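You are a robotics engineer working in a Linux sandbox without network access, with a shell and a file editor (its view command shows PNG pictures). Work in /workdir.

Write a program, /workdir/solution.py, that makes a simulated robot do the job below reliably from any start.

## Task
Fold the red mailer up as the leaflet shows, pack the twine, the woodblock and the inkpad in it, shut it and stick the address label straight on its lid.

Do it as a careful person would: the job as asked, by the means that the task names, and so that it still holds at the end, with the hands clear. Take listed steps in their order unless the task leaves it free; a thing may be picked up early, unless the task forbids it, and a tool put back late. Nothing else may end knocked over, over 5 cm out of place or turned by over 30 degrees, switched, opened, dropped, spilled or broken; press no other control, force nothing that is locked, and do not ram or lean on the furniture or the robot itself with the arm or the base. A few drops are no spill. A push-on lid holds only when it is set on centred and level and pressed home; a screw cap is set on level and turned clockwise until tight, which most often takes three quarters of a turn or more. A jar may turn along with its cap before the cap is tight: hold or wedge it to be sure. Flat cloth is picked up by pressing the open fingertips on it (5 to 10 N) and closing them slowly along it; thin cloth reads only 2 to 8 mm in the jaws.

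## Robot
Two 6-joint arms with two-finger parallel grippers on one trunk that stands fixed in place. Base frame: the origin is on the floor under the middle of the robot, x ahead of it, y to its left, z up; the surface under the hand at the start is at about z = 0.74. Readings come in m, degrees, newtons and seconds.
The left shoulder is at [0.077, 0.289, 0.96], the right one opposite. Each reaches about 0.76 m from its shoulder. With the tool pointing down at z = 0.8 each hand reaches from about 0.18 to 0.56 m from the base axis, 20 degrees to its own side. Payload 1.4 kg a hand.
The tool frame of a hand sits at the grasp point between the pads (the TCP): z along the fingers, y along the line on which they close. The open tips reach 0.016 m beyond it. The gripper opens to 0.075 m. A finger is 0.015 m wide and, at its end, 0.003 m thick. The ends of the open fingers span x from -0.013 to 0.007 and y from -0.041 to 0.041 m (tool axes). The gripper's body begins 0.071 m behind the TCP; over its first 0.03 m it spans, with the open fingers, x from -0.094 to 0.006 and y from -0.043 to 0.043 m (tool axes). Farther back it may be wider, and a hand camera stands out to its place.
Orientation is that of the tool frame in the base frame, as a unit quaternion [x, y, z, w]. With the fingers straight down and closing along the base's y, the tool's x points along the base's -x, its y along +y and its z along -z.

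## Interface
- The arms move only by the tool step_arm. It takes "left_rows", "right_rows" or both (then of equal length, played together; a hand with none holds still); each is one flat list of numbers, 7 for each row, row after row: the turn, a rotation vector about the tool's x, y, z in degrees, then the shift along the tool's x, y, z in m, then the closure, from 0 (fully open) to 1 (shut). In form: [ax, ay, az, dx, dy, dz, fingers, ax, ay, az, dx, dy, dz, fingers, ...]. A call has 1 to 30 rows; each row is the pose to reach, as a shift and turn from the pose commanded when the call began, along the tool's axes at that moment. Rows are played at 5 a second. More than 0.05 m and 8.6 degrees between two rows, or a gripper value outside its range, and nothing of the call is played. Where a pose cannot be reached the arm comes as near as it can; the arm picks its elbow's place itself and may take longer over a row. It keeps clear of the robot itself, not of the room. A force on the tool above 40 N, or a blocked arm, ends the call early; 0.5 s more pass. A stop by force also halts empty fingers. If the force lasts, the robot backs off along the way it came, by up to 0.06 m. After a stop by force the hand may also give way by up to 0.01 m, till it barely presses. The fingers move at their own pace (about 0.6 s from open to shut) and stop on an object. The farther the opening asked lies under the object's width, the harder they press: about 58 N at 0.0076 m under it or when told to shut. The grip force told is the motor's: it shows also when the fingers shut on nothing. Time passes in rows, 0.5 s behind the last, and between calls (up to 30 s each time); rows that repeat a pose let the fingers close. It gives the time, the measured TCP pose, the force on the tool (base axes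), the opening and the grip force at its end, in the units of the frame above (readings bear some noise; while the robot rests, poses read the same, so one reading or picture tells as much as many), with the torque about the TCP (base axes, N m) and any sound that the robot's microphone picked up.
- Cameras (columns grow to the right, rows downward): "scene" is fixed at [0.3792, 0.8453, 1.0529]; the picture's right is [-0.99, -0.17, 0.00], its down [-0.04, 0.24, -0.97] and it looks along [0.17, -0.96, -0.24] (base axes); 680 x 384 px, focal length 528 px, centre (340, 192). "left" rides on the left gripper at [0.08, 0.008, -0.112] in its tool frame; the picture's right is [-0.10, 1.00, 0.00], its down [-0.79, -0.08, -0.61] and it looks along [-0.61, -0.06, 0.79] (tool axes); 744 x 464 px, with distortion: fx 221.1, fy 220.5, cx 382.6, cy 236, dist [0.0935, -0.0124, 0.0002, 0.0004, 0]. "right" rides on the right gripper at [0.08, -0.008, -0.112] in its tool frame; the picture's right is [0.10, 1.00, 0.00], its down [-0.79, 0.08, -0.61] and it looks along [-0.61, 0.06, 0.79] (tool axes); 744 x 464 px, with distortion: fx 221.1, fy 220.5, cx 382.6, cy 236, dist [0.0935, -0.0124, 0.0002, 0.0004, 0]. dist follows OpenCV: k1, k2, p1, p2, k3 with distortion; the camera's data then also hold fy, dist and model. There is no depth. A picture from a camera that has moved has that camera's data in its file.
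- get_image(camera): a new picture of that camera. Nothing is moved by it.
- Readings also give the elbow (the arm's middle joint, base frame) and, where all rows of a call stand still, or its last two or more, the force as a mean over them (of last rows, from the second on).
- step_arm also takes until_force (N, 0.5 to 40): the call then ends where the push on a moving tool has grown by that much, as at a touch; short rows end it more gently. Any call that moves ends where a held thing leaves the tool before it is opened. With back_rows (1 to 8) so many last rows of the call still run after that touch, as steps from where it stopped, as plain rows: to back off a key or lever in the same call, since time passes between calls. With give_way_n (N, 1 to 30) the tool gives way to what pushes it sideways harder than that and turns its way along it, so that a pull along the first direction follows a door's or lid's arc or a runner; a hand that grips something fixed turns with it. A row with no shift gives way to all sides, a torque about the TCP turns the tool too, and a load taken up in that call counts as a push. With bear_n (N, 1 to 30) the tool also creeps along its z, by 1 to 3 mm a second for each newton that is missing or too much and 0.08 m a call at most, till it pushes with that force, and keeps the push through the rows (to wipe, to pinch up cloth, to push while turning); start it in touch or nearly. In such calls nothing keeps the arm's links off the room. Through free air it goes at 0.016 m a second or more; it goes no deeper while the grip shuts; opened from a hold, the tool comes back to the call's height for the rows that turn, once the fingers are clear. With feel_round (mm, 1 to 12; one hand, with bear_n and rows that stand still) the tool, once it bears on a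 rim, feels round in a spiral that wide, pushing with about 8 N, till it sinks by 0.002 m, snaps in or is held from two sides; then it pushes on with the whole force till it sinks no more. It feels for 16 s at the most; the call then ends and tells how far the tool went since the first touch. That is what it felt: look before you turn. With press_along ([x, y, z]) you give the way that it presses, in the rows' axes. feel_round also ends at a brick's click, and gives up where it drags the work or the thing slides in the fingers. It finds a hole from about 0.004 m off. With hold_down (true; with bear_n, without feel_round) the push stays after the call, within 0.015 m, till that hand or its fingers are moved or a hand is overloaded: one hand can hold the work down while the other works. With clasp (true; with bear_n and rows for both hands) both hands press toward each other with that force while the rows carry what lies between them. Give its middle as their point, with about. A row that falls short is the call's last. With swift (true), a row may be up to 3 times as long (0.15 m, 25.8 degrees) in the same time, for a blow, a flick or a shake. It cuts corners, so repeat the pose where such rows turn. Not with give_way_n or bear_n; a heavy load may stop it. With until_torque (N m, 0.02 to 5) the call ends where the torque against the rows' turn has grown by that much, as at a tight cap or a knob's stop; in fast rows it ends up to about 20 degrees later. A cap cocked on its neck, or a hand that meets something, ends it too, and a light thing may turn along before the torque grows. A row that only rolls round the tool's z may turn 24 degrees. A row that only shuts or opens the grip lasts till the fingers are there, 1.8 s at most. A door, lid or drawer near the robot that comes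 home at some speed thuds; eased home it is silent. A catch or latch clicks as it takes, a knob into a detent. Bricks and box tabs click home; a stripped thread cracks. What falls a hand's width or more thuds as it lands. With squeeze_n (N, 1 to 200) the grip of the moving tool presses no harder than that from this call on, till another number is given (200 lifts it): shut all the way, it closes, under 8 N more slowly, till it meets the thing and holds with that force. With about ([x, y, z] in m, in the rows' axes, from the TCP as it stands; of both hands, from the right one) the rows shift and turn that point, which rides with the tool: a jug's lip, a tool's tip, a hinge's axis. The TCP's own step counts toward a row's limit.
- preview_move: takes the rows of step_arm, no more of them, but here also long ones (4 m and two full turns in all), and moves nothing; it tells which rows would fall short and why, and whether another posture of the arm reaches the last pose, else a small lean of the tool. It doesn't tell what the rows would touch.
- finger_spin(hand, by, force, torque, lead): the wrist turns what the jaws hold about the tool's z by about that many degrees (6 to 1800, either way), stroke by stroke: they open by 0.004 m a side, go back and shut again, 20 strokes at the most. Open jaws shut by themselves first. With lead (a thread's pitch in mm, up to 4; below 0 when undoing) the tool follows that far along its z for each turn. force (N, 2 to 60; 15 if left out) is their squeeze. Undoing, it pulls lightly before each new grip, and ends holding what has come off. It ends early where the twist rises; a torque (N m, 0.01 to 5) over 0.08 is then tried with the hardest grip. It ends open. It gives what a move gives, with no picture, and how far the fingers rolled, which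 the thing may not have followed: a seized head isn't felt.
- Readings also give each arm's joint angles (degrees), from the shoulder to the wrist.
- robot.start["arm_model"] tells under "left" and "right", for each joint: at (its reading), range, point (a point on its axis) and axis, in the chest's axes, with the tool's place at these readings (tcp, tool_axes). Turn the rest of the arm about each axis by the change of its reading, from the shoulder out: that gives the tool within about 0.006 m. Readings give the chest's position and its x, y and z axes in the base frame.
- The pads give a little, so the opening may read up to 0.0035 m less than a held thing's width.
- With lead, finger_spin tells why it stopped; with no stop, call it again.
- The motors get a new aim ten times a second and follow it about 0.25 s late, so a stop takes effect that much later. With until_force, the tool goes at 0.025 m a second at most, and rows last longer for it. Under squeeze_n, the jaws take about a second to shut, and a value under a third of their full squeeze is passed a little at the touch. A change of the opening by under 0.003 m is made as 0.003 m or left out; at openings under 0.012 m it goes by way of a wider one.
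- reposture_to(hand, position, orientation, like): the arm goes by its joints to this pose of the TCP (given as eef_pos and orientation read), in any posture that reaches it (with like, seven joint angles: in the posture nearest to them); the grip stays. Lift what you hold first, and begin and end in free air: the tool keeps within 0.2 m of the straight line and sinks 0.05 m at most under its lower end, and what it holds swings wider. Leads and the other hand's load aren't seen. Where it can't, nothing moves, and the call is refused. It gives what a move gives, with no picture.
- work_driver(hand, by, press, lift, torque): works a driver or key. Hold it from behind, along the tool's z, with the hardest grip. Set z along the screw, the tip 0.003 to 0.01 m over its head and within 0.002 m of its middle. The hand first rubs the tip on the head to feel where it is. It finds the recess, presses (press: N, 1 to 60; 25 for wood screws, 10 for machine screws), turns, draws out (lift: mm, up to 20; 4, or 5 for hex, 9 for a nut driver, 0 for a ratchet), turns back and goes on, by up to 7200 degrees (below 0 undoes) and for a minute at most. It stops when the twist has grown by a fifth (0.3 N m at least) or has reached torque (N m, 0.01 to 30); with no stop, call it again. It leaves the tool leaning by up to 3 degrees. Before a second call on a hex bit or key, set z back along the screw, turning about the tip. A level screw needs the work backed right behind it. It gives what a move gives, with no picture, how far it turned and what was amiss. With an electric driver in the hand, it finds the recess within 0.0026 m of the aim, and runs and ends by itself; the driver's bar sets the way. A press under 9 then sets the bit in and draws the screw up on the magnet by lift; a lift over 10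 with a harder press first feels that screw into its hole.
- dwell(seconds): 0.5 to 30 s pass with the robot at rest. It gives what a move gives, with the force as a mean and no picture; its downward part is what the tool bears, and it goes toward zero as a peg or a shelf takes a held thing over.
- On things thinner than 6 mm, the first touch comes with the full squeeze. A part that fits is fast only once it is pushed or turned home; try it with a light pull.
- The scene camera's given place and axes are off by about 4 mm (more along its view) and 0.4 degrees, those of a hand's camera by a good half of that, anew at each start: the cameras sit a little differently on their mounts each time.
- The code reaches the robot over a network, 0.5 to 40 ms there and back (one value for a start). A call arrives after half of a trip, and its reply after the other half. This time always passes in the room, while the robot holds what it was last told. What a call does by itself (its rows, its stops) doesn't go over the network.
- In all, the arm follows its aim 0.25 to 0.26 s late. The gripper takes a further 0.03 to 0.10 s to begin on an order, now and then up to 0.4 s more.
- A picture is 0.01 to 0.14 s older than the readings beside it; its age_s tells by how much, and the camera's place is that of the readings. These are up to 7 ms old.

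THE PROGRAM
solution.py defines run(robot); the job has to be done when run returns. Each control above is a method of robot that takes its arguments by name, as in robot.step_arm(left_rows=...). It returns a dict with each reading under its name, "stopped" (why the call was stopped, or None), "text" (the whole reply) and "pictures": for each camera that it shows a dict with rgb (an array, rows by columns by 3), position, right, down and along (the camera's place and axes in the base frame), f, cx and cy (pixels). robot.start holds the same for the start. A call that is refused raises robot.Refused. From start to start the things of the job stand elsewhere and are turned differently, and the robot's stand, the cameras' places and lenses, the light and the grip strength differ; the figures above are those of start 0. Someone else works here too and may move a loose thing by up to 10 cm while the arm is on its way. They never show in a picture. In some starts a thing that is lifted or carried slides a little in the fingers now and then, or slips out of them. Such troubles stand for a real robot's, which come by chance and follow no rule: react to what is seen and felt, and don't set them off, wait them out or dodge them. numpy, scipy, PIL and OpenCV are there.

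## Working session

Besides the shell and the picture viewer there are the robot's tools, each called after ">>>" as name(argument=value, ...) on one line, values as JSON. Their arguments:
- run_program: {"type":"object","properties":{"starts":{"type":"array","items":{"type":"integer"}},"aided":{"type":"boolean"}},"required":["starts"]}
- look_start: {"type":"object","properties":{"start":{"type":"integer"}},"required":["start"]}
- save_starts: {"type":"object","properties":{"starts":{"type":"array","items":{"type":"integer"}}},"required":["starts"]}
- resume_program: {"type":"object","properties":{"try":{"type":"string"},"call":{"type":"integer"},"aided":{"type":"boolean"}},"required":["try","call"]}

Start 0 reads:
time_s: 0.0
left_eef_pos: [0.316, 0.1101, 0.955]
left_orientation: [0.001, 1.0, -0.004, 0.001]
left_contact_force: [-0.3, -0.9, -0.1]
left_moment: [-0.05, 0.07, 0.01]
left_finger_gap: 0.0751
left_grip_force: 0.0
left_joint angles: [32.2, 18.1, 0.0, 89.2, 72.4, 89.7, 32.1]
left_elbow: [0.1461, 0.2461, 1.2109]
right_eef_pos: [0.3008, -0.1439, 1.0164]
right_orientation: [-0.002, 1.0, 0.001, -0.002]
right_contact_force: [-1.0, -0.2, -0.3]
right_moment: [0.01, -0.01, 0.0]
right_finger_gap: 0.0751
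right_grip_force: 0.2
right_joint angles: [28.7, 12.2, 0.0, 82.8, 85.1, 89.8, 28.5]
right_elbow: [0.127, -0.2639, 1.2179]
chest position: [0.0002, -0.0001, 0.96]
chest axes: [[1.0, 0.0004, 0.0], [-0.0004, 1.0, 0.0], [0.0, 0.0, 1.0]]
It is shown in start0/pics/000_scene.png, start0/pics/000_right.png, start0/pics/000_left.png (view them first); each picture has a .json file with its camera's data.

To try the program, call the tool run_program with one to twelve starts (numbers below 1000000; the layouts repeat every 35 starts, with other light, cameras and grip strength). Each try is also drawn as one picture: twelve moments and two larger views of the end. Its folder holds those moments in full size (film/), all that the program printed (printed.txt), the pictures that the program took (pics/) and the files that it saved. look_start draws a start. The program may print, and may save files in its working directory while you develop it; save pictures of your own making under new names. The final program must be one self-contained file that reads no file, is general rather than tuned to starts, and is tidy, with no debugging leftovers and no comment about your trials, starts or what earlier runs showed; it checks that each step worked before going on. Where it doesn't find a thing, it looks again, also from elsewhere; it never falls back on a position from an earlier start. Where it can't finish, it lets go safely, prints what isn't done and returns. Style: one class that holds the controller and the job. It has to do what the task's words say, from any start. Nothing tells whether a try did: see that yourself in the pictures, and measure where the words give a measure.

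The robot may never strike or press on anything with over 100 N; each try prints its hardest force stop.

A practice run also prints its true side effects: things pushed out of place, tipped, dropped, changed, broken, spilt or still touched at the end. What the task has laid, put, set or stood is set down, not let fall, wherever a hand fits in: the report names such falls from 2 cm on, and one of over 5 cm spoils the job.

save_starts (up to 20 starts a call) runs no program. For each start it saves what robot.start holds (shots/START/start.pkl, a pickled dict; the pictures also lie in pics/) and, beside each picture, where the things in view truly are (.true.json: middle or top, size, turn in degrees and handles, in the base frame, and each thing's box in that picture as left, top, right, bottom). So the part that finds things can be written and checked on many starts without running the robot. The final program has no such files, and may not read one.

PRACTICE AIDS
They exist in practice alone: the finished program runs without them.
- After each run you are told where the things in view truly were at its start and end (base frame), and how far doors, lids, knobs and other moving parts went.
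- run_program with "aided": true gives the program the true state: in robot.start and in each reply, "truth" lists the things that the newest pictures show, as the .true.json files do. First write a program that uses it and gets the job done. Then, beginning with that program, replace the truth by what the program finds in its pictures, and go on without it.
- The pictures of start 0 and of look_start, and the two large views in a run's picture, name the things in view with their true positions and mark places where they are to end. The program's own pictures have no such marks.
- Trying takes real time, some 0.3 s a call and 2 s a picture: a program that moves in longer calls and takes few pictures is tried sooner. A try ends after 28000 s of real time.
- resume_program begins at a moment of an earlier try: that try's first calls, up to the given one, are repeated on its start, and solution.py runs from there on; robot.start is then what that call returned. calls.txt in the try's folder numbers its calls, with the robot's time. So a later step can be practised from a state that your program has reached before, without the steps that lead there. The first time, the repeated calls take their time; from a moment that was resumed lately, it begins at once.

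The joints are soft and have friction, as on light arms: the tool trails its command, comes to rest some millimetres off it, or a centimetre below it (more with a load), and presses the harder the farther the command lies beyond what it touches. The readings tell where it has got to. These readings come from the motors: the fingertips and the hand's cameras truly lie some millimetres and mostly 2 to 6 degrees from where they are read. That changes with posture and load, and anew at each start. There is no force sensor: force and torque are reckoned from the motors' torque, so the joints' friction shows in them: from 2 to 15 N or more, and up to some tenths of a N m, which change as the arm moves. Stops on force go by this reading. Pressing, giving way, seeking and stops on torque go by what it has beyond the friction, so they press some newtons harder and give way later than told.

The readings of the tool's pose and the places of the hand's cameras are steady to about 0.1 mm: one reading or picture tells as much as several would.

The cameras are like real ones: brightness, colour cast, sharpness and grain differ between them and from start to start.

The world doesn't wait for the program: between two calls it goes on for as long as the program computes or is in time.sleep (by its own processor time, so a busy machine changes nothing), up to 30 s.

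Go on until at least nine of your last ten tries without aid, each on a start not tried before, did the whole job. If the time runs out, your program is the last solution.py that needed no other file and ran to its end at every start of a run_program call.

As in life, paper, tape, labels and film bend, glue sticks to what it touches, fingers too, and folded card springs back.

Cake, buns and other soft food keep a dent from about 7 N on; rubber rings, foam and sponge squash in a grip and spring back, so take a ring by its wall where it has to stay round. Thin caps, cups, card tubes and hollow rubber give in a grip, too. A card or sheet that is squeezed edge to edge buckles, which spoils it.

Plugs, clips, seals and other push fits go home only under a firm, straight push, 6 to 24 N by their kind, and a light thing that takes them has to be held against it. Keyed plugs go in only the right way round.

```bash
cd /workdir; ls -laR . | head -50; cat start0/pics/*.json; nproc; free -g; python3 -V
```

```text
.:
total 16
drwxr-xr-x  4 agent agent 4096 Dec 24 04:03 .
drwxr-xr-x 22 root  root  4096 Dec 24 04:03 ..
drwxr-xr-x  2 agent agent 4096 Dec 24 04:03 pics
drwxr-xr-x  3 agent agent 4096 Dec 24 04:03 start0

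./pics:
total 8
drwxr-xr-x 2 agent agent 4096 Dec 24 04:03 .
drwxr-xr-x 4 agent agent 4096 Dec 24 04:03 ..

./start0:
total 12
drwxr-xr-x 3 agent agent 4096 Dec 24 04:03 .
drwxr-xr-x 4 agent agent 4096 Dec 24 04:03 ..
drwxr-xr-x 2 agent agent 4096 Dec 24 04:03 pics

./start0/pics:
total 1376
drwxr-xr-x 2 agent agent   4096 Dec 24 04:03 .
drwxr-xr-x 3 agent agent   4096 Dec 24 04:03 ..
-rw-r--r-- 1 agent agent    278 Jan  1  1970 000_left.json
-rw-r--r-- 1 agent agent 497324 Jan  1  1970 000_left.png
-rw-r--r-- 1 agent agent    273 Jan  1  1970 000_right.json
-rw-r--r-- 1 agent agent 492226 Jan  1  1970 000_right.png
-rw-r--r-- 1 agent agent    198 Jan  1  1970 000_scene.json
-rw-r--r-- 1 agent agent 391502 Jan  1  1970 000_scene.png
{"position": [0.2375, 0.1173, 1.0679], "right": [0.0988, 0.9951, -0.0088], "down": [0.7853, -0.0725, 0.6148], "along": [0.6111, -0.0677, -0.7886], "f": 221.1, "cx": 382.6, "cy": 236.0, "fy": 220.5, "dist": [0.0935, -0.0124, 0.0002, 0.0004, 0], "model": "radial", "age_s": 0.034}{"position": [0.2224, -0.152, 1.1283], "right": [-0.0999, 0.995, 0.001], "down": [0.7879, 0.0785, 0.6108], "along": [0.6076, 0.0618, -0.7918], "f": 221.1, "cx": 382.6, "cy": 236.0, "fy": 220.5, "dist": [0.0935, -0.0124, 0.0002, 0.0004, 0], "model": "radial", "age_s": 0.04}{"position": [0.3792, 0.8453, 1.0529], "right": [-0.9851, -0.1718, 0.0], "down": [-0.041, 0.2351, -0.9711], "along": [0.1668, -0.9567, -0.2386], "f": 527.5, "cx": 340.0, "cy": 192.0, "age_s": 0.035}2
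               total        used        free      shared  buff/cache   available
Mem:               3           0           3           0           0           3
Swap:              0           0           0
Python 3.13.15
```

View /workdir/start0/pics/000_scene.png

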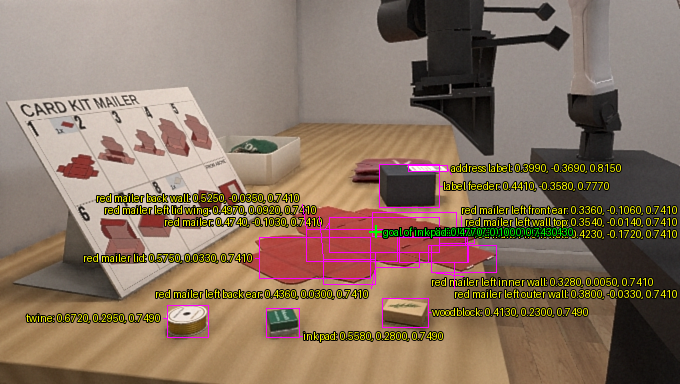

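View /workdir/start0/pics/000_right.png

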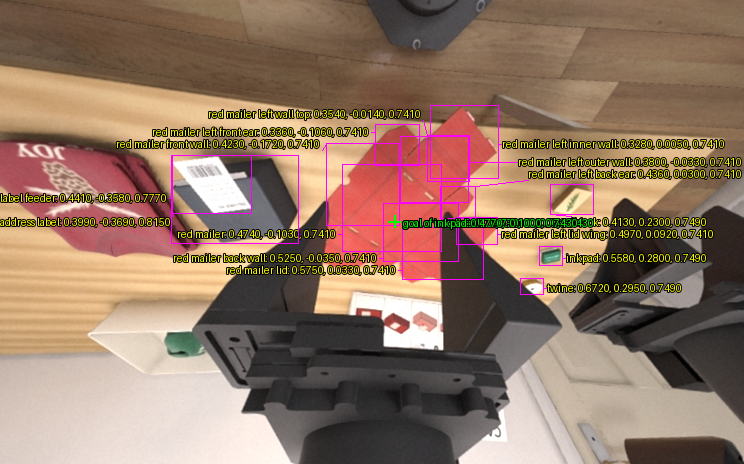

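View /workdir/start0/pics/000_left.png

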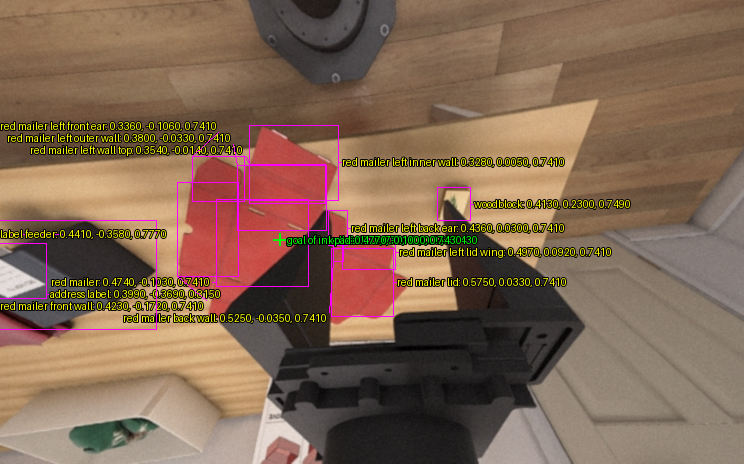

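>>> save_starts(starts=[0,1,2,3,4,5,6,7,8,9,10,11,12,13,14,15,16,17,18,19])

```text
shots/0: start.pkl, pics/000_scene.true.json, pics/000_right.true.json, pics/000_left.true.json
shots/1: start.pkl, pics/000_scene.true.json, pics/000_right.true.json, pics/000_left.true.json
shots/2: start.pkl, pics/000_scene.true.json, pics/000_right.true.json, pics/000_left.true.json
shots/3: start.pkl, pics/000_scene.true.json, pics/000_right.true.json, pics/000_left.true.json
shots/4: start.pkl, pics/000_scene.true.json, pics/000_right.true.json, pics/000_left.true.json
shots/5: start.pkl, pics/000_scene.true.json, pics/000_right.true.json, pics/000_left.true.json
shots/6: start.pkl, pics/000_scene.true.json, pics/000_right.true.json, pics/000_left.true.json
shots/7: start.pkl, pics/000_scene.true.json, pics/000_right.true.json, pics/000_left.true.json
shots/8: start.pkl, pics/000_scene.true.json, pics/000_right.true.json, pics/000_left.true.json
shots/9: start.pkl, pics/000_scene.true.json, pics/000_right.true.json, pics/000_left.true.json
shots/10: start.pkl, pics/000_scene.true.json, pics/000_right.true.json, pics/000_left.true.json
shots/11: start.pkl, pics/000_scene.true.json, pics/000_right.true.json, pics/000_left.true.json
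shots/12: start.pkl, pics/000_scene.true.json, pics/000_right.true.json, pics/000_left.true.json
shots/13: start.pkl, pics/000_scene.true.json, pics/000_right.true.json, pics/000_left.true.json
shots/14: start.pkl, pics/000_scene.true.json, pics/000_right.true.json, pics/000_left.true.json
shots/15: start.pkl, pics/000_scene.true.json, pics/000_right.true.json, pics/000_left.true.json
shots/16: start.pkl, pics/000_scene.true.json, pics/000_right.true.json, pics/000_left.true.json
shots/17: start.pkl, pics/000_scene.true.json, pics/000_right.true.json, pics/000_left.true.json
shots/18: start.pkl, pics/000_scene.true.json, pics/000_right.true.json, pics/000_left.true.json
shots/19: start.pkl, pics/000_scene.true.json, pics/000_right.true.json, pics/000_left.true.json
```

```bash
cd /workdir; ls -R shots/0; python3 -c "
import json
for c in ['scene','right','left']:
    d=json.load(open(f'shots/0/pics/000_{c}.true.json'))
    print(c, type(d))
    if isinstance(d,dict):
        for k,v in d.items():
            if isinstance(v,list):
                for x in v: print('  ',k,x)
            else: print('  ',k,v)
    else:
        for x in d: print('  ',x)
"; python3 -c "
import pickle
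d=pickle.load(open('shots/0/start.pkl','rb'))
for k,v in d.items():
    if k=='pictures':
        for c,p in v.items(): print(c,{a:(b if a!='rgb' else b.shape) for a,b in p.items()})
    else: print(k,v)
"
```

```text
shots/0:
pics
start.pkl

shots/0/pics:
000_left.json
000_left.png
000_left.true.json
000_right.json
000_right.png
000_right.true.json
000_scene.json
000_scene.png
000_scene.true.json
scene <class 'dict'>
   time_s 0.0
   things {'name': 'red mailer', 'centre': [0.474, -0.103, 0.741], 'size': [0.176, 0.113, 0.003], 'yaw': -37.0, 'tilt': 0, 'foot_top_z': [0.74, 0.743], 'box': [329, 217, 439, 252]}
   things {'name': 'twine', 'centre': [0.672, 0.295, 0.749], 'size': [0.047, 0.047, 0.018], 'yaw': 90.0, 'tilt': 0, 'foot_top_z': [0.74, 0.758], 'box': [167, 305, 208, 337]}
   things {'name': 'red mailer inside', 'top': [0.477, -0.1, 0.743], 'size': [0.132, 0.086], 'yaw': -37.0}
   things {'name': 'woodblock', 'centre': [0.413, 0.23, 0.749], 'size': [0.05, 0.036, 0.018], 'yaw': 170.0, 'tilt': 0, 'foot_top_z': [0.74, 0.758], 'box': [382, 298, 428, 327]}
   things {'name': 'inkpad', 'centre': [0.558, 0.28, 0.749], 'size': [0.034, 0.034, 0.018], 'yaw': 117.0, 'tilt': 0, 'foot_top_z': [0.74, 0.758], 'box': [266, 308, 299, 337]}
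   things {'name': 'address label', 'centre': [0.399, -0.369, 0.815], 'size': [0.06, 0.08, 0.0], 'yaw': -76.0, 'tilt': 0, 'foot_top_z': [0.815, 0.816], 'box': [408, 165, 447, 171]}
   things {'name': 'red mailer left inner wall', 'centre': [0.328, 0.005, 0.741], 'handles': [[0.312, 0.017, 0.741]], 'moves': 'turns', 'axis': [0.6, 0.8, 0.0], 'pivot': [0.351, -0.012, 0.741], 'now': 0.0, 'shut_open': [90.0, 0.0], 'box': [431, 245, 496, 272]}
   things {'name': 'red mailer left wall top', 'centre': [0.354, -0.014, 0.741], 'moves': 'turns', 'axis': [0.6, 0.8, 0.0], 'pivot': [0.357, -0.016, 0.741], 'now': 0.0, 'shut_open': [90.0, 0.0], 'box': [428, 245, 468, 262]}
   things {'name': 'red mailer left back ear', 'centre': [0.436, 0.03, 0.741], 'handles': [[0.418, 0.038, 0.741]], 'moves': 'turns', 'axis': [0.6, 0.8, 0.0], 'pivot': [0.457, 0.016, 0.741], 'now': 0.0, 'shut_open': [90.0, 0.0], 'box': [375, 252, 419, 267]}
   things {'name': 'red mailer left outer wall', 'centre': [0.38, -0.033, 0.741], 'moves': 'turns', 'axis': [0.6, 0.8, 0.0], 'pivot': [0.403, -0.051, 0.741], 'now': -0.0, 'shut_open': [90.0, 0.0], 'box': [399, 237, 467, 262]}
   things {'name': 'red mailer left lid wing', 'centre': [0.497, 0.092, 0.741], 'handles': [[0.488, 0.113, 0.741]], 'moves': 'turns', 'axis': [0.6, 0.8, 0.0], 'pivot': [0.512, 0.077, 0.741], 'now': 0.0, 'shut_open': [90.0, 0.0], 'box': [323, 259, 375, 284]}
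   things {'name': 'red mailer left front ear', 'centre': [0.336, -0.106, 0.741], 'handles': [[0.322, -0.091, 0.741]], 'moves': 'turns', 'axis': [0.6, 0.8, 0.0], 'pivot': [0.355, -0.122, 0.741], 'now': -0.0, 'shut_open': [90.0, 0.0], 'box': [439, 230, 474, 243]}
   things {'name': 'red mailer front wall', 'centre': [0.423, -0.172, 0.741], 'moves': 'turns', 'axis': [-0.8, 0.6, 0.0], 'pivot': [0.44, -0.149, 0.741], 'now': 0.0, 'shut_open': [90.0, 0.0], 'box': [372, 212, 456, 236]}
   things {'name': 'red mailer back wall', 'centre': [0.525, -0.035, 0.741], 'moves': 'turns', 'axis': [0.8, -0.6, 0.0], 'pivot': [0.508, -0.058, 0.741], 'now': -0.0, 'shut_open': [90.0, 0.0], 'box': [306, 229, 397, 261]}
   things {'name': 'red mailer lid', 'centre': [0.575, 0.033, 0.741], 'moves': 'turns', 'axis': [0.8, -0.6, 0.0], 'pivot': [0.542, -0.012, 0.741], 'now': -0.0, 'shut_open': [90.0, 0.0], 'box': [259, 237, 370, 278]}
   things {'name': 'label feeder', 'centre': [0.441, -0.358, 0.777], 'size': [0.12, 0.118, 0.075], 'yaw': -76.0, 'tilt': 0, 'foot_top_z': [0.74, 0.815], 'box': [379, 164, 439, 207]}
right <class 'dict'>
   time_s 0.0
   things {'name': 'red mailer', 'centre': [0.474, -0.103, 0.741], 'size': [0.176, 0.113, 0.003], 'yaw': -37.0, 'tilt': 0, 'foot_top_z': [0.74, 0.743], 'box': [342, 164, 441, 251]}
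   things {'name': 'twine', 'centre': [0.672, 0.295, 0.749], 'size': [0.047, 0.047, 0.018], 'yaw': 90.0, 'tilt': 0, 'foot_top_z': [0.74, 0.758], 'box': [520, 278, 543, 294]}
   things {'name': 'red mailer inside', 'top': [0.477, -0.1, 0.743], 'size': [0.132, 0.086], 'yaw': -37.0}
   things {'name': 'woodblock', 'centre': [0.413, 0.23, 0.749], 'size': [0.05, 0.036, 0.018], 'yaw': 170.0, 'tilt': 0, 'foot_top_z': [0.74, 0.758], 'box': [550, 184, 593, 214]}
   things {'name': 'inkpad', 'centre': [0.558, 0.28, 0.749], 'size': [0.034, 0.034, 0.018], 'yaw': 117.0, 'tilt': 0, 'foot_top_z': [0.74, 0.758], 'box': [539, 246, 562, 265]}
   things {'name': 'address label', 'centre': [0.399, -0.369, 0.815], 'size': [0.06, 0.08, 0.0], 'yaw': -76.0, 'tilt': 0, 'foot_top_z': [0.815, 0.816], 'box': [172, 155, 251, 213]}
   things {'name': 'red mailer left inner wall', 'centre': [0.328, 0.005, 0.741], 'handles': [[0.312, 0.017, 0.741]], 'moves': 'turns', 'axis': [0.6, 0.8, 0.0], 'pivot': [0.351, -0.012, 0.741], 'now': 0.0, 'shut_open': [90.0, 0.0], 'box': [430, 105, 498, 178]}
   things {'name': 'red mailer left wall top', 'centre': [0.354, -0.014, 0.741], 'moves': 'turns', 'axis': [0.6, 0.8, 0.0], 'pivot': [0.357, -0.016, 0.741], 'now': 0.0, 'shut_open': [90.0, 0.0], 'box': [427, 135, 469, 181]}
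   things {'name': 'red mailer left back ear', 'centre': [0.436, 0.03, 0.741], 'handles': [[0.418, 0.038, 0.741]], 'moves': 'turns', 'axis': [0.6, 0.8, 0.0], 'pivot': [0.457, 0.016, 0.741], 'now': 0.0, 'shut_open': [90.0, 0.0], 'box': [440, 186, 475, 218]}
   things {'name': 'red mailer left outer wall', 'centre': [0.38, -0.033, 0.741], 'moves': 'turns', 'axis': [0.6, 0.8, 0.0], 'pivot': [0.403, -0.051, 0.741], 'now': -0.0, 'shut_open': [90.0, 0.0], 'box': [400, 136, 468, 202]}
   things {'name': 'red mailer left lid wing', 'centre': [0.497, 0.092, 0.741], 'handles': [[0.488, 0.113, 0.741]], 'moves': 'turns', 'axis': [0.6, 0.8, 0.0], 'pivot': [0.512, 0.077, 0.741], 'now': 0.0, 'shut_open': [90.0, 0.0], 'box': [456, 217, 497, 244]}
   things {'name': 'red mailer left front ear', 'centre': [0.336, -0.106, 0.741], 'handles': [[0.322, -0.091, 0.741]], 'moves': 'turns', 'axis': [0.6, 0.8, 0.0], 'pivot': [0.355, -0.122, 0.741], 'now': -0.0, 'shut_open': [90.0, 0.0], 'box': [375, 124, 419, 165]}
   things {'name': 'red mailer front wall', 'centre': [0.423, -0.172, 0.741], 'moves': 'turns', 'axis': [-0.8, 0.6, 0.0], 'pivot': [0.44, -0.149, 0.741], 'now': 0.0, 'shut_open': [90.0, 0.0], 'box': [326, 143, 399, 225]}
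   things {'name': 'red mailer back wall', 'centre': [0.525, -0.035, 0.741], 'moves': 'turns', 'axis': [0.8, -0.6, 0.0], 'pivot': [0.508, -0.058, 0.741], 'now': -0.0, 'shut_open': [90.0, 0.0], 'box': [383, 203, 458, 261]}
   things {'name': 'red mailer lid', 'centre': [0.575, 0.033, 0.741], 'moves': 'turns', 'axis': [0.8, -0.6, 0.0], 'pivot': [0.542, -0.012, 0.741], 'now': -0.0, 'shut_open': [90.0, 0.0], 'box': [402, 227, 483, 279]}
   things {'name': 'label feeder', 'centre': [0.441, -0.358, 0.777], 'size': [0.12, 0.118, 0.075], 'yaw': -76.0, 'tilt': 0, 'foot_top_z': [0.74, 0.815], 'box': [171, 155, 298, 243]}
left <class 'dict'>
   time_s 0.0
   things {'name': 'red mailer', 'centre': [0.474, -0.103, 0.741], 'size': [0.176, 0.113, 0.003], 'yaw': -37.0, 'tilt': 0, 'foot_top_z': [0.74, 0.743], 'box': [216, 199, 308, 286]}
   things {'name': 'twine', 'centre': [0.672, 0.295, 0.749], 'size': [0.047, 0.047, 0.018], 'yaw': 90.0, 'tilt': 0, 'foot_top_z': [0.74, 0.758]}
   things {'name': 'red mailer inside', 'top': [0.477, -0.1, 0.743], 'size': [0.132, 0.086], 'yaw': -37.0}
   things {'name': 'woodblock', 'centre': [0.413, 0.23, 0.749], 'size': [0.05, 0.036, 0.018], 'yaw': 170.0, 'tilt': 0, 'foot_top_z': [0.74, 0.758], 'box': [437, 187, 470, 220]}
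   things {'name': 'inkpad', 'centre': [0.558, 0.28, 0.749], 'size': [0.034, 0.034, 0.018], 'yaw': 117.0, 'tilt': 0, 'foot_top_z': [0.74, 0.758]}
   things {'name': 'address label', 'centre': [0.399, -0.369, 0.815], 'size': [0.06, 0.08, 0.0], 'yaw': -76.0, 'tilt': 0, 'foot_top_z': [0.815, 0.816], 'box': [-28, 243, 46, 298]}
   things {'name': 'red mailer left inner wall', 'centre': [0.328, 0.005, 0.741], 'handles': [[0.312, 0.017, 0.741]], 'moves': 'turns', 'axis': [0.6, 0.8, 0.0], 'pivot': [0.351, -0.012, 0.741], 'now': 0.0, 'shut_open': [90.0, 0.0], 'box': [249, 125, 338, 200]}
   things {'name': 'red mailer left wall top', 'centre': [0.354, -0.014, 0.741], 'moves': 'turns', 'axis': [0.6, 0.8, 0.0], 'pivot': [0.357, -0.016, 0.741], 'now': 0.0, 'shut_open': [90.0, 0.0], 'box': [249, 164, 325, 203]}
   things {'name': 'red mailer left back ear', 'centre': [0.436, 0.03, 0.741], 'handles': [[0.418, 0.038, 0.741]], 'moves': 'turns', 'axis': [0.6, 0.8, 0.0], 'pivot': [0.457, 0.016, 0.741], 'now': 0.0, 'shut_open': [90.0, 0.0], 'box': [328, 210, 347, 245]}
   things {'name': 'red mailer left outer wall', 'centre': [0.38, -0.033, 0.741], 'moves': 'turns', 'axis': [0.6, 0.8, 0.0], 'pivot': [0.403, -0.051, 0.741], 'now': -0.0, 'shut_open': [90.0, 0.0], 'box': [237, 165, 326, 230]}
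   things {'name': 'red mailer left lid wing', 'centre': [0.497, 0.092, 0.741], 'handles': [[0.488, 0.113, 0.741]], 'moves': 'turns', 'axis': [0.6, 0.8, 0.0], 'pivot': [0.512, 0.077, 0.741], 'now': 0.0, 'shut_open': [90.0, 0.0], 'box': [342, 239, 395, 269]}
   things {'name': 'red mailer left front ear', 'centre': [0.336, -0.106, 0.741], 'handles': [[0.322, -0.091, 0.741]], 'moves': 'turns', 'axis': [0.6, 0.8, 0.0], 'pivot': [0.355, -0.122, 0.741], 'now': -0.0, 'shut_open': [90.0, 0.0], 'box': [192, 156, 244, 201]}
   things {'name': 'red mailer front wall', 'centre': [0.423, -0.172, 0.741], 'moves': 'turns', 'axis': [-0.8, 0.6, 0.0], 'pivot': [0.44, -0.149, 0.741], 'now': 0.0, 'shut_open': [90.0, 0.0], 'box': [177, 182, 238, 276]}
   things {'name': 'red mailer back wall', 'centre': [0.525, -0.035, 0.741], 'moves': 'turns', 'axis': [0.8, -0.6, 0.0], 'pivot': [0.508, -0.058, 0.741], 'now': -0.0, 'shut_open': [90.0, 0.0], 'box': [333, 242, 343, 261]}
   things {'name': 'red mailer lid', 'centre': [0.575, 0.033, 0.741], 'moves': 'turns', 'axis': [0.8, -0.6, 0.0], 'pivot': [0.542, -0.012, 0.741], 'now': -0.0, 'shut_open': [90.0, 0.0], 'box': [331, 248, 393, 316]}
   things {'name': 'label feeder', 'centre': [0.441, -0.358, 0.777], 'size': [0.12, 0.118, 0.075], 'yaw': -76.0, 'tilt': 0, 'foot_top_z': [0.74, 0.815], 'box': [-29, 220, 156, 329]}
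stopped None
text time_s: 0.0
left_eef_pos: [0.316, 0.1101, 0.955]
left_orientation: [0.001, 1.0, -0.004, 0.001]
left_contact_force: [-0.3, -0.9, -0.1]
left_moment: [-0.05, 0.07, 0.01]
left_finger_gap: 0.0751
left_grip_force: 0.0
left_joint angles: [32.2, 18.1, 0.0, 89.2, 72.4, 89.7, 32.1]
left_elbow: [0.1461, 0.2461, 1.2109]
right_eef_pos: [0.3008, -0.1439, 1.0164]
right_orientation: [-0.002, 1.0, 0.001, -0.002]
right_contact_force: [-1.0, -0.2, -0.3]
right_moment: [0.01, -0.01, 0.0]
right_finger_gap: 0.0751
right_grip_force: 0.2
right_joint angles: [28.7, 12.2, 0.0, 82.8, 85.1, 89.8, 28.5]
right_elbow: [0.127, -0.2639, 1.2179]
chest position: [0.0002, -0.0001, 0.96]
chest axes: [[1.0, 0.0004, 0.0], [-0.0004, 1.0, 0.0], [0.0, 0.0, 1.0]]
time_s 0.0
left_eef_pos [0.316, 0.1101, 0.955]
left_orientation [0.001, 1.0, -0.004, 0.001]
left_contact_force [-0.3, -0.9, -0.1]
left_moment [-0.05, 0.07, 0.01]
left_finger_gap 0.0751
left_grip_force 0.0
left_joint angles [32.2, 18.1, 0.0, 89.2, 72.4, 89.7, 32.1]
left_elbow [0.1461, 0.2461, 1.2109]
right_eef_pos [0.3008, -0.1439, 1.0164]
right_orientation [-0.002, 1.0, 0.001, -0.002]
right_contact_force [-1.0, -0.2, -0.3]
right_moment [0.01, -0.01, 0.0]
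right_finger_gap 0.0751
right_grip_force 0.2
right_joint angles [28.7, 12.2, 0.0, 82.8, 85.1, 89.8, 28.5]
right_elbow [0.127, -0.2639, 1.2179]
chest position [0.0002, -0.0001, 0.96]
chest axes [[1.0, 0.0004, 0.0], [-0.0004, 1.0, 0.0], [0.0, 0.0, 1.0]]
scene {'position': array([0.3792, 0.8453, 1.0529]), 'right': array([-0.9851, -0.1718,  0.    ]), 'down': array([-0.041 ,  0.2351, -0.9711]), 'along': array([ 0.1668, -0.9567, -0.2386]), 'f': 527.5, 'cx': 340.0, 'cy': 192.0, 'age_s': 0.035, 'rgb': (384, 680, 3)}
right {'position': array([ 0.2224, -0.152 ,  1.1283]), 'right': array([-0.0999,  0.995 ,  0.001 ]), 'down': array([0.7879, 0.0785, 0.6108]), 'along': array([ 0.6076,  0.0618, -0.7918]), 'f': 221.1, 'cx': 382.6, 'cy': 236.0, 'fy': 220.5, 'dist': array([ 0.0935, -0.0124,  0.0002,  0.0004,  0.    ]), 'model': 'radial', 'age_s': 0.04, 'rgb': (464, 744, 3)}
left {'position': array([0.2375, 0.1173, 1.0679]), 'right': array([ 0.0988,  0.9951, -0.0088]), 'down': array([ 0.7853, -0.0725,  0.6148]), 'along': array([ 0.6111, -0.0677, -0.7886]), 'f': 221.1, 'cx': 382.6, 'cy': 236.0, 'fy': 220.5, 'dist': array([ 0.0935, -0.0124,  0.0002,  0.0004,  0.    ]), 'model': 'radial', 'age_s': 0.034, 'rgb': (464, 744, 3)}
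arm_model {'left': {'at': [32.21, 18.09, 0.0, 89.21, 72.35, 89.66, 32.13], 'range': [[-148.0, 173.0], [-88.0, 118.0], [0.0, 0.0], [2.0, 175.0], [-88.0, 88.0], [2.0, 178.0], [-118.0, 118.0]], 'point': [[0.06, 0.3, -0.0409], [0.0769, 0.2893, 0.0], [0.0769, 0.2893, 0.0], [0.1463, 0.2456, 0.251], [0.3593, 0.1114, 0.2354], [0.3931, 0.0902, 0.1616], [0.3598, 0.1109, 0.1261]], 'axis': [[0.0, 0.0, -1.0], [0.533, 0.8461, 0.0], [0.0, 0.0, 0.0], [0.533, 0.8461, 0.0], [0.533, 0.8461, 0.0], [0.8461, -0.533, 0.0062], [-0.002, 0.0083, 1.0]], 'slides': [False, False, False, False, False, False, False], 'tcp': [0.316, 0.1099, -0.005], 'tool_axes': [[-1.0, 0.0014, -0.002], [0.0014, 1.0, -0.0083], [0.002, -0.0083, -1.0]]}, 'right': {'at': [28.65, 12.21, 0.0, 82.76, 85.11, 89.83, 28.51], 'range': [[-148.0, 173.0], [-88.0, 118.0], [0.0, 0.0], [2.0, 175.0], [-88.0, 88.0], [2.0, 178.0], [-118.0, 118.0]], 'point': [[0.06, -0.3, -0.0409], [0.0775, -0.2904, 0.0], [0.0775, -0.2904, 0.0], [0.1265, -0.2636, 0.258], [0.3453, -0.1441, 0.2966], [0.3799, -0.1252, 0.2225], [0.3451, -0.1441, 0.1873]], 'axis': [[0.0, 0.0, 1.0], [-0.4795, 0.8775, 0.0], [0.0, 0.0, 0.0], [-0.4795, 0.8775, 0.0], [-0.4795, 0.8775, 0.0], [-0.8775, -0.4795, 0.0015], [-0.0028, 0.0019, -1.0]], 'slides': [False, False, False, False, False, False, False], 'tcp': [0.3007, -0.144, 0.0564], 'tool_axes': [[-1.0, -0.0025, 0.0028], [-0.0025, 1.0, 0.0019], [-0.0028, 0.0019, -1.0]]}}
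```

>>> save_starts(starts=[20,21,22,23,24,25,26,27,28,29,30,31,32,33,34])

```text
shots/20: start.pkl, pics/000_scene.true.json, pics/000_right.true.json, pics/000_left.true.json
shots/21: start.pkl, pics/000_scene.true.json, pics/000_right.true.json, pics/000_left.true.json
shots/22: start.pkl, pics/000_scene.true.json, pics/000_right.true.json, pics/000_left.true.json
shots/23: start.pkl, pics/000_scene.true.json, pics/000_right.true.json, pics/000_left.true.json
shots/24: start.pkl, pics/000_scene.true.json, pics/000_right.true.json, pics/000_left.true.json
shots/25: start.pkl, pics/000_scene.true.json, pics/000_right.true.json, pics/000_left.true.json
shots/26: start.pkl, pics/000_scene.true.json, pics/000_right.true.json, pics/000_left.true.json
shots/27: start.pkl, pics/000_scene.true.json, pics/000_right.true.json, pics/000_left.true.json
shots/28: start.pkl, pics/000_scene.true.json, pics/000_right.true.json, pics/000_left.true.json
shots/29: start.pkl, pics/000_scene.true.json, pics/000_right.true.json, pics/000_left.true.json
shots/30: start.pkl, pics/000_scene.true.json, pics/000_right.true.json, pics/000_left.true.json
shots/31: start.pkl, pics/000_scene.true.json, pics/000_right.true.json, pics/000_left.true.json
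shots/32: start.pkl, pics/000_scene.true.json, pics/000_right.true.json, pics/000_left.true.json
shots/33: start.pkl, pics/000_scene.true.json, pics/000_right.true.json, pics/000_left.true.json
shots/34: start.pkl, pics/000_scene.true.json, pics/000_right.true.json, pics/000_left.true.json
```

```bash
cd /workdir; mkdir -p tools view; cat > tools/summ.py <<'E'
import json,pickle
for s in range(35):
    T={}
    for c in ['scene','right','left']:
        d=json.load(open(f'shots/{s}/pics/000_{c}.true.json'))
        for t in d['things']: T[t['name']]=t
    st=pickle.load(open(f'shots/{s}/start.pkl','rb'))
    print('---',s,'scene',st['pictures']['scene']['position'],st['pictures']['scene']['along'],st['pictures']['scene']['f'],'L',st['left_eef_pos'],'R',st['right_eef_pos'], st['chest position'])
    for n,t in T.items():
        if 'moves' in t: continue
        print('   ',n,t.get('centre',t.get('top')),t['size'],t['yaw'],t.get('foot_top_z'))
    print('    parts:',[n.replace('red mailer ','') for n,t in T.items() if 'moves' in t])
E
python3 tools/summ.py | head -130
python3 - <<'E'
from PIL import Image
import numpy as np
for k in range(3):
    ims=[Image.open(f'/workdir/shots/{s}/pics/000_scene.png') for s in range(12*k,min(35,12*k+12))]
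    W=Image.new('RGB',(680*3,384*4))
    for i,m in enumerate(ims): W.paste(m,((i%3)*680,(i//3)*384))
    W.save(f'/workdir/view/scenes{k}.jpg',quality=90)
E
```

```text
--- 0 scene [0.3792 0.8453 1.0529] [ 0.1668 -0.9567 -0.2386] 527.5 L [0.316, 0.1101, 0.955] R [0.3008, -0.1439, 1.0164] [0.0002, -0.0001, 0.96]
    red mailer [0.474, -0.103, 0.741] [0.176, 0.113, 0.003] -37.0 [0.74, 0.743]
    twine [0.672, 0.295, 0.749] [0.047, 0.047, 0.018] 90.0 [0.74, 0.758]
    red mailer inside [0.477, -0.1, 0.743] [0.132, 0.086] -37.0 None
    woodblock [0.413, 0.23, 0.749] [0.05, 0.036, 0.018] 170.0 [0.74, 0.758]
    inkpad [0.558, 0.28, 0.749] [0.034, 0.034, 0.018] 117.0 [0.74, 0.758]
    address label [0.399, -0.369, 0.815] [0.06, 0.08, 0.0] -76.0 [0.815, 0.816]
    label feeder [0.441, -0.358, 0.777] [0.12, 0.118, 0.075] -76.0 [0.74, 0.815]
    parts: ['left inner wall', 'left wall top', 'left back ear', 'left outer wall', 'left lid wing', 'left front ear', 'front wall', 'back wall', 'lid']
--- 1 scene [0.21   0.8669 1.1466] [ 0.1509 -0.9271 -0.3431] 527.5 L [0.2805, 0.1808, 1.0034] R [0.3194, -0.0986, 0.9781] [-0.0001, -0.0001, 0.9599]
    red mailer [0.52, -0.024, 0.741] [0.176, 0.113, 0.003] 70.0 [0.74, 0.743]
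    twine [0.355, 0.202, 0.749] [0.047, 0.047, 0.018] -174.0 [0.74, 0.758]
    red mailer inside [0.516, -0.023, 0.743] [0.132, 0.086] 70.0 None
    woodblock [0.506, 0.26, 0.749] [0.05, 0.036, 0.018] 132.0 [0.74, 0.758]
    inkpad [0.313, 0.294, 0.749] [0.034, 0.034, 0.018] 155.0 [0.74, 0.758]
    address label [0.379, -0.312, 0.815] [0.06, 0.08, 0.0] -119.0 [0.815, 0.816]
    label feeder [0.417, -0.333, 0.777] [0.12, 0.118, 0.075] -119.0 [0.74, 0.815]
    parts: ['left lid wing', 'left back ear', 'lid', 'back wall', 'tuck flap', 'left wall top', 'left outer wall', 'left inner wall', 'right lid wing']
--- 2 scene [0.2682 0.8435 1.0645] [ 0.192  -0.952  -0.2383] 527.5 L [0.2862, 0.1718, 1.0251] R [0.3188, -0.1029, 0.9557] [-0.0, -0.0001, 0.9601]
    red mailer [0.356, -0.052, 0.741] [0.176, 0.113, 0.003] -87.0 [0.74, 0.743]
    twine [0.532, 0.299, 0.749] [0.047, 0.047, 0.018] 71.0 [0.74, 0.758]
    red mailer inside [0.36, -0.052, 0.743] [0.132, 0.086] -87.0 None
    woodblock [0.648, 0.156, 0.749] [0.05, 0.036, 0.018] -138.0 [0.74, 0.758]
    inkpad [0.417, 0.219, 0.749] [0.034, 0.034, 0.018] -46.0 [0.74, 0.758]
    address label [0.485, -0.29, 0.815] [0.06, 0.08, 0.0] -107.0 [0.815, 0.816]
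    parts: ['front wall', 'right front ear', 'right outer wall', 'right wall top', 'back wall', 'right inner wall', 'right back ear', 'left front ear', 'left outer wall', 'left inner wall']
--- 3 scene [ 0.5413 -0.9459  1.0715] [-0.1217  0.9703 -0.2091] 527.5 L [0.2765, 0.4437, 0.9867] R [0.3567, -0.1691, 0.9559] [0.0, -0.0, 0.9601]
    red mailer [0.359, -0.118, 0.741] [0.176, 0.113, 0.003] -93.0 [0.74, 0.743]
    twine [0.274, 0.153, 0.749] [0.047, 0.047, 0.018] -117.0 [0.74, 0.758]
    red mailer inside [0.363, -0.118, 0.743] [0.132, 0.086] -93.0 None
    woodblock [0.401, 0.207, 0.749] [0.05, 0.036, 0.018] 101.0 [0.74, 0.758]
    inkpad [0.562, 0.115, 0.749] [0.034, 0.034, 0.018] 58.0 [0.74, 0.758]
    address label [0.489, -0.397, 0.815] [0.06, 0.08, 0.0] -98.0 [0.815, 0.816]
    parts: ['right outer wall', 'back wall', 'right wall top', 'front wall', 'right back ear', 'right front ear', 'right inner wall', 'left outer wall', 'lid', 'right lid wing']
--- 4 scene [ 0.2442 -1.0229  1.0964] [ 0.0394  0.9755 -0.2162] 527.5 L [0.3059, 0.1343, 0.956] R [0.2531, -0.1039, 1.0131] [0.0002, 0.0, 0.9599]
    red mailer [0.32, -0.044, 0.741] [0.176, 0.113, 0.003] -15.0 [0.74, 0.743]
    twine [0.479, 0.327, 0.749] [0.047, 0.047, 0.018] -108.0 [0.74, 0.758]
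    red mailer inside [0.321, -0.04, 0.743] [0.132, 0.086] -15.0 None
    woodblock [0.35, 0.345, 0.749] [0.05, 0.036, 0.018] -159.0 [0.74, 0.758]
    inkpad [0.571, 0.112, 0.749] [0.034, 0.034, 0.018] -79.0 [0.74, 0.758]
    address label [0.246, -0.386, 0.815] [0.06, 0.08, 0.0] -96.0 [0.815, 0.816]
    parts: ['left lid wing', 'lid', 'tuck flap', 'left back ear', 'back wall', 'right lid wing', 'left front ear', 'front wall', 'left outer wall', 'right back ear']
--- 5 scene [-0.227  -1.1164  1.1183] [ 0.5523  0.8092 -0.2001] 527.5 L [0.2782, 0.4411, 0.9551] R [0.3342, -0.2103, 0.9555] [0.0002, 0.0, 0.9599]
    red mailer [0.471, -0.14, 0.741] [0.176, 0.113, 0.003] 129.0 [0.74, 0.743]
    twine [0.429, 0.228, 0.749] [0.047, 0.047, 0.018] -64.0 [0.74, 0.758]
    red mailer inside [0.468, -0.142, 0.743] [0.132, 0.086] 129.0 None
    woodblock [0.536, 0.137, 0.749] [0.05, 0.036, 0.018] 140.0 [0.74, 0.758]
    inkpad [0.382, 0.133, 0.749] [0.034, 0.034, 0.018] 113.0 [0.74, 0.758]
    address label [0.593, -0.436, 0.815] [0.06, 0.08, 0.0] -78.0 [0.815, 0.816]
    parts: ['lid', 'right lid wing', 'back wall', 'tuck flap', 'right back ear', 'left lid wing', 'left back ear', 'right outer wall', 'right wall top', 'left outer wall']
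--- 6 scene [-0.0897 -1.1045  1.3754] [ 0.4081  0.8252 -0.3906] 527.5 L [0.346, 0.1899, 0.9557] R [0.2644, -0.07, 1.0009] [0.0, 0.0001, 0.96]
    red mailer [0.377, -0.02, 0.741] [0.176, 0.113, 0.003] 124.0 [0.74, 0.743]
    twine [0.586, 0.315, 0.749] [0.047, 0.047, 0.018] -79.0 [0.74, 0.758]
    red mailer inside [0.374, -0.022, 0.743] [0.132, 0.086] 124.0 None
    woodblock [0.352, 0.272, 0.749] [0.05, 0.036, 0.018] 63.0 [0.74, 0.758]
    inkpad [0.459, 0.26, 0.749] [0.034, 0.034, 0.018] -124.0 [0.74, 0.758]
    address label [0.297, -0.332, 0.815] [0.06, 0.08, 0.0] -124.0 [0.815, 0.816]
    parts: ['right front ear', 'right inner wall', 'right wall top', 'right outer wall', 'back wall', 'lid', 'right lid wing', 'right back ear', 'left lid wing', 'left back ear']
--- 7 scene [-0.002  -0.7653  1.0582] [ 0.6743  0.7009 -0.2325] 521.9 L [0.35, 0.4903, 0.9544] R [0.3578, -0.1656, 0.9559] [0.0001, -0.0001, 0.9598]
    red mailer [0.518, -0.2, 0.741] [0.176, 0.113, 0.003] 38.0 [0.74, 0.743]
    twine [0.707, 0.089, 0.749] [0.047, 0.047, 0.018] -27.0 [0.74, 0.758]
    red mailer inside [0.516, -0.197, 0.743] [0.132, 0.086] 38.0 None
    woodblock [0.548, 0.237, 0.749] [0.05, 0.036, 0.018] 62.0 [0.74, 0.758]
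    inkpad [0.65, 0.207, 0.749] [0.034, 0.034, 0.018] 66.0 [0.74, 0.758]
    address label [0.68, -0.42, 0.815] [0.06, 0.08, 0.0] -129.0 [0.815, 0.816]
    parts: ['left lid wing', 'left back ear', 'lid', 'back wall', 'left outer wall', 'left wall top', 'left inner wall', 'tuck flap', 'right lid wing', 'left front ear']
--- 8 scene [ 0.3218 -0.83    1.2342] [ 0.2367  0.8801 -0.4115] 527.5 L [0.318, 0.1063, 0.9795] R [0.3062, -0.1341, 0.9557] [-0.0, -0.0001, 0.9601]
    red mailer [0.47, -0.074, 0.741] [0.176, 0.113, 0.003] -114.0 [0.74, 0.743]
    twine [0.405, 0.149, 0.749] [0.047, 0.047, 0.018] -34.0 [0.74, 0.758]
    red mailer inside [0.474, -0.075, 0.743] [0.132, 0.086] -114.0 None
    woodblock [0.574, 0.284, 0.749] [0.05, 0.036, 0.018] -128.0 [0.74, 0.758]
    inkpad [0.771, 0.209, 0.749] [0.034, 0.034, 0.018] 106.0 [0.74, 0.758]
    address label [0.645, -0.359, 0.815] [0.06, 0.08, 0.0] -66.0 [0.815, 0.816]
    parts: ['right front ear', 'right outer wall', 'right wall top', 'front wall', 'right inner wall', 'left front ear', 'right back ear', 'left outer wall', 'left wall top', 'back wall']
--- 9 scene [-0.0105 -0.7943  1.2246] [ 0.4873  0.7789 -0.3948] 527.5 L [0.2666, 0.4558, 0.9758] R [0.3086, -0.1273, 0.9559] [-0.0001, -0.0003, 0.9601]
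    red mailer [0.548, -0.07, 0.741] [0.176, 0.113, 0.003] 115.0 [0.74, 0.743]
    twine [0.733, 0.188, 0.749] [0.047, 0.047, 0.018] -88.0 [0.74, 0.758]
    red mailer inside [0.544, -0.072, 0.743] [0.132, 0.086] 115.0 None
    woodblock [0.604, 0.172, 0.749] [0.05, 0.036, 0.018] 47.0 [0.74, 0.758]
    inkpad [0.401, 0.165, 0.749] [0.034, 0.034, 0.018] -62.0 [0.74, 0.758]
    address label [0.442, -0.442, 0.815] [0.06, 0.08, 0.0] -129.0 [0.815, 0.816]
    parts: ['tuck flap', 'lid', 'right lid wing', 'left lid wing', 'back wall', 'right back ear', 'left back ear', 'right outer wall', 'right wall top', 'right inner wall']
--- 10 scene [-0.1401 -1.0069  1.3021] [ 0.5004  0.7957 -0.3412] 527.5 L [0.2571, 0.4698, 0.9552] R [0.3119, -0.1191, 0.9559] [0.0, -0.0002, 0.96]
    red mailer [0.481, -0.071, 0.741] [0.176, 0.113, 0.003] -125.0 [0.74, 0.743]
    twine [0.458, 0.276, 0.749] [0.047, 0.047, 0.018] -7.0 [0.74, 0.758]
    red mailer inside [0.484, -0.073, 0.743] [0.132, 0.086] -125.0 None
    woodblock [0.43, 0.137, 0.749] [0.05, 0.036, 0.018] -48.0 [0.74, 0.758]
    inkpad [0.558, 0.201, 0.749] [0.034, 0.034, 0.018] 75.0 [0.74, 0.758]
    address label [0.396, -0.315, 0.815] [0.06, 0.08, 0.0] -127.0 [0.815, 0.816]
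    label feeder [0.43, -0.341, 0.777] [0.12, 0.118, 0.075] -127.0 [0.74, 0.815]
    parts: ['right front ear', 'right wall top', 'right outer wall', 'right inner wall', 'front wall', 'right back ear', 'back wall', 'left front ear', 'left outer wall']
--- 11 scene [0.0252 0.7367 1.2013] [ 0.3301 -0.8451 -0.4206] 527.5 L [0.3103, 0.1233, 1.0072] R [0.354, -0.1764, 0.9557] [-0.0001, 0.0002, 0.9598]
    red mailer [0.478, -0.038, 0.741] [0.176, 0.113, 0.003] -52.0 [0.74, 0.743]
    twine [0.271, 0.212, 0.749] [0.047, 0.047, 0.018] -70.0 [0.74, 0.758]
    red mailer inside [0.481, -0.035, 0.743] [0.132, 0.086] -52.0 None
    woodblock [0.447, 0.232, 0.749] [0.05, 0.036, 0.018] -10.0 [0.74, 0.758]
    inkpad [0.253, 0.021, 0.749] [0.034, 0.034, 0.018] 88.0 [0.74, 0.758]
    address label [0.5, -0.398, 0.815] [0.06, 0.08, 0.0] -128.0 [0.815, 0.816]
    parts: ['front wall', 'right front ear', 'left inner wall', 'left wall top', 'left front ear', 'left outer wall', 'right outer wall', 'right wall top', 'left back ear', 'right inner wall']
--- 12 scene [0.1282 1.0418 1.1433] [ 0.2307 -0.9391 -0.2546] 527.5 L [0.3121, 0.1191, 1.0027] R [0.3101, -0.1244, 0.9852] [0.0002, -0.0001, 0.96]
    red mailer [0.381, -0.043, 0.741] [0.176, 0.113, 0.003] 157.0 [0.74, 0.743]
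    twine [0.504, 0.132, 0.749] [0.047, 0.047, 0.018] -179.0 [0.74, 0.758]
    red mailer inside [0.38, -0.047, 0.743] [0.132, 0.086] 157.0 None
    woodblock [0.327, 0.229, 0.749] [0.05, 0.036, 0.018] 2.0 [0.74, 0.758]
    inkpad [0.477, 0.212, 0.749] [0.034, 0.034, 0.018] -24.0 [0.74, 0.758]
    address label [0.514, -0.404, 0.815] [0.06, 0.08, 0.0] -116.0 [0.815, 0.816]
    parts: ['back wall', 'lid', 'right back ear', 'right lid wing', 'right front ear', 'right outer wall', 'left back ear', 'left lid wing', 'tuck flap', 'right wall top']
--- 13 scene [0.2706 0.9498 1.2351] [ 0.1189 -0.9304 -0.3468] 527.5 L [0.2712, 0.0418, 0.9556] R [0.3227, -0.2272, 0.9818] [-0.0002, -0.0, 0.9598]
    red mailer [0.286, -0.145, 0.741] [0.176, 0.113, 0.003] -119.0 [0.74, 0.743]
    twine [0.538, -0.024, 0.749] [0.047, 0.047, 0.018] -108.0 [0.74, 0.758]
    red mailer inside [0.289, -0.147, 0.743] [0.132, 0.086] -119.0 None
    woodblock [0.368, 0.106, 0.749] [0.05, 0.036, 0.018] 52.0 [0.74, 0.758]
    inkpad [0.442, 0.084, 0.749] [0.034, 0.034, 0.018] -92.0 [0.74, 0.758]
    address label [0.349, -0.437, 0.815] [0.06, 0.08, 0.0] -123.0 [0.815, 0.816]
    parts: ['left front ear', 'left inner wall', 'left wall top', 'left outer wall', 'right back ear', 'back wall', 'right outer wall', 'right lid wing', 'lid', 'right wall top']
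--- 14 scene [-0.0286 -0.9342  1.2184] [ 0.4988  0.7762 -0.3856] 527.5 L [0.2906, 0.4204, 0.9552] R [0.3289, -0.2189, 0.9879] [-0.0002, -0.0, 0.9599]
    red mailer [0.479, -0.161, 0.741] [0.176, 0.113, 0.003] -60.0 [0.74, 0.743]
    twine [0.353, 0.135, 0.749] [0.047, 0.047, 0.018] -9.0 [0.74, 0.758]
    red mailer inside [0.482, -0.159, 0.743] [0.132, 0.086] -60.0 None
    woodblock [0.581, 0.107, 0.749] [0.05, 0.036, 0.018] 179.0 [0.74, 0.758]
    inkpad [0.514, 0.105, 0.749] [0.034, 0.034, 0.018] 143.0 [0.74, 0.758]
    address label [0.411, -0.543, 0.815] [0.06, 0.08, 0.0] -88.0 [0.815, 0.816]
    parts: ['front wall', 'left front ear', 'right front ear', 'left outer wall', 'left wall top', 'right outer wall', 'left inner wall', 'right wall top', 'back wall', 'left back ear']
--- 15 scene [ 0.3224 -1.014   1.069 ] [ 0.0358  0.9805 -0.1934] 527.5 L [0.3239, 0.0842, 0.9556] R [0.2971, -0.1522, 1.0024] [-0.0001, -0.0001, 0.96]
    red mailer [0.325, -0.111, 0.741] [0.176, 0.113, 0.003] -71.0 [0.74, 0.743]
    twine [0.538, 0.232, 0.749] [0.047, 0.047, 0.018] 7.0 [0.74, 0.758]
    red mailer inside [0.329, -0.11, 0.743] [0.132, 0.086] -71.0 None
    woodblock [0.221, 0.208, 0.749] [0.05, 0.036, 0.018] -35.0 [0.74, 0.758]
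    inkpad [0.409, 0.165, 0.749] [0.034, 0.034, 0.018] -168.0 [0.74, 0.758]
    address label [0.356, -0.436, 0.815] [0.06, 0.08, 0.0] -98.0 [0.815, 0.816]Traceback (most recent call last):
  File "/workdir/tools/summ.py", line 12, in <module>
    print('    parts:',[n.replace('red mailer ','') for n,t in T.items() if 'moves' in t])
    ~~~~~^^^^^^^^^^^^^^^^^^^^^^^^^^^^^^^^^^^^^^^^^^^^^^^^^^^^^^^^^^^^^^^^^^^^^^^^^^^^^^^^^
BrokenPipeError: [Errno 32] Broken pipe
```

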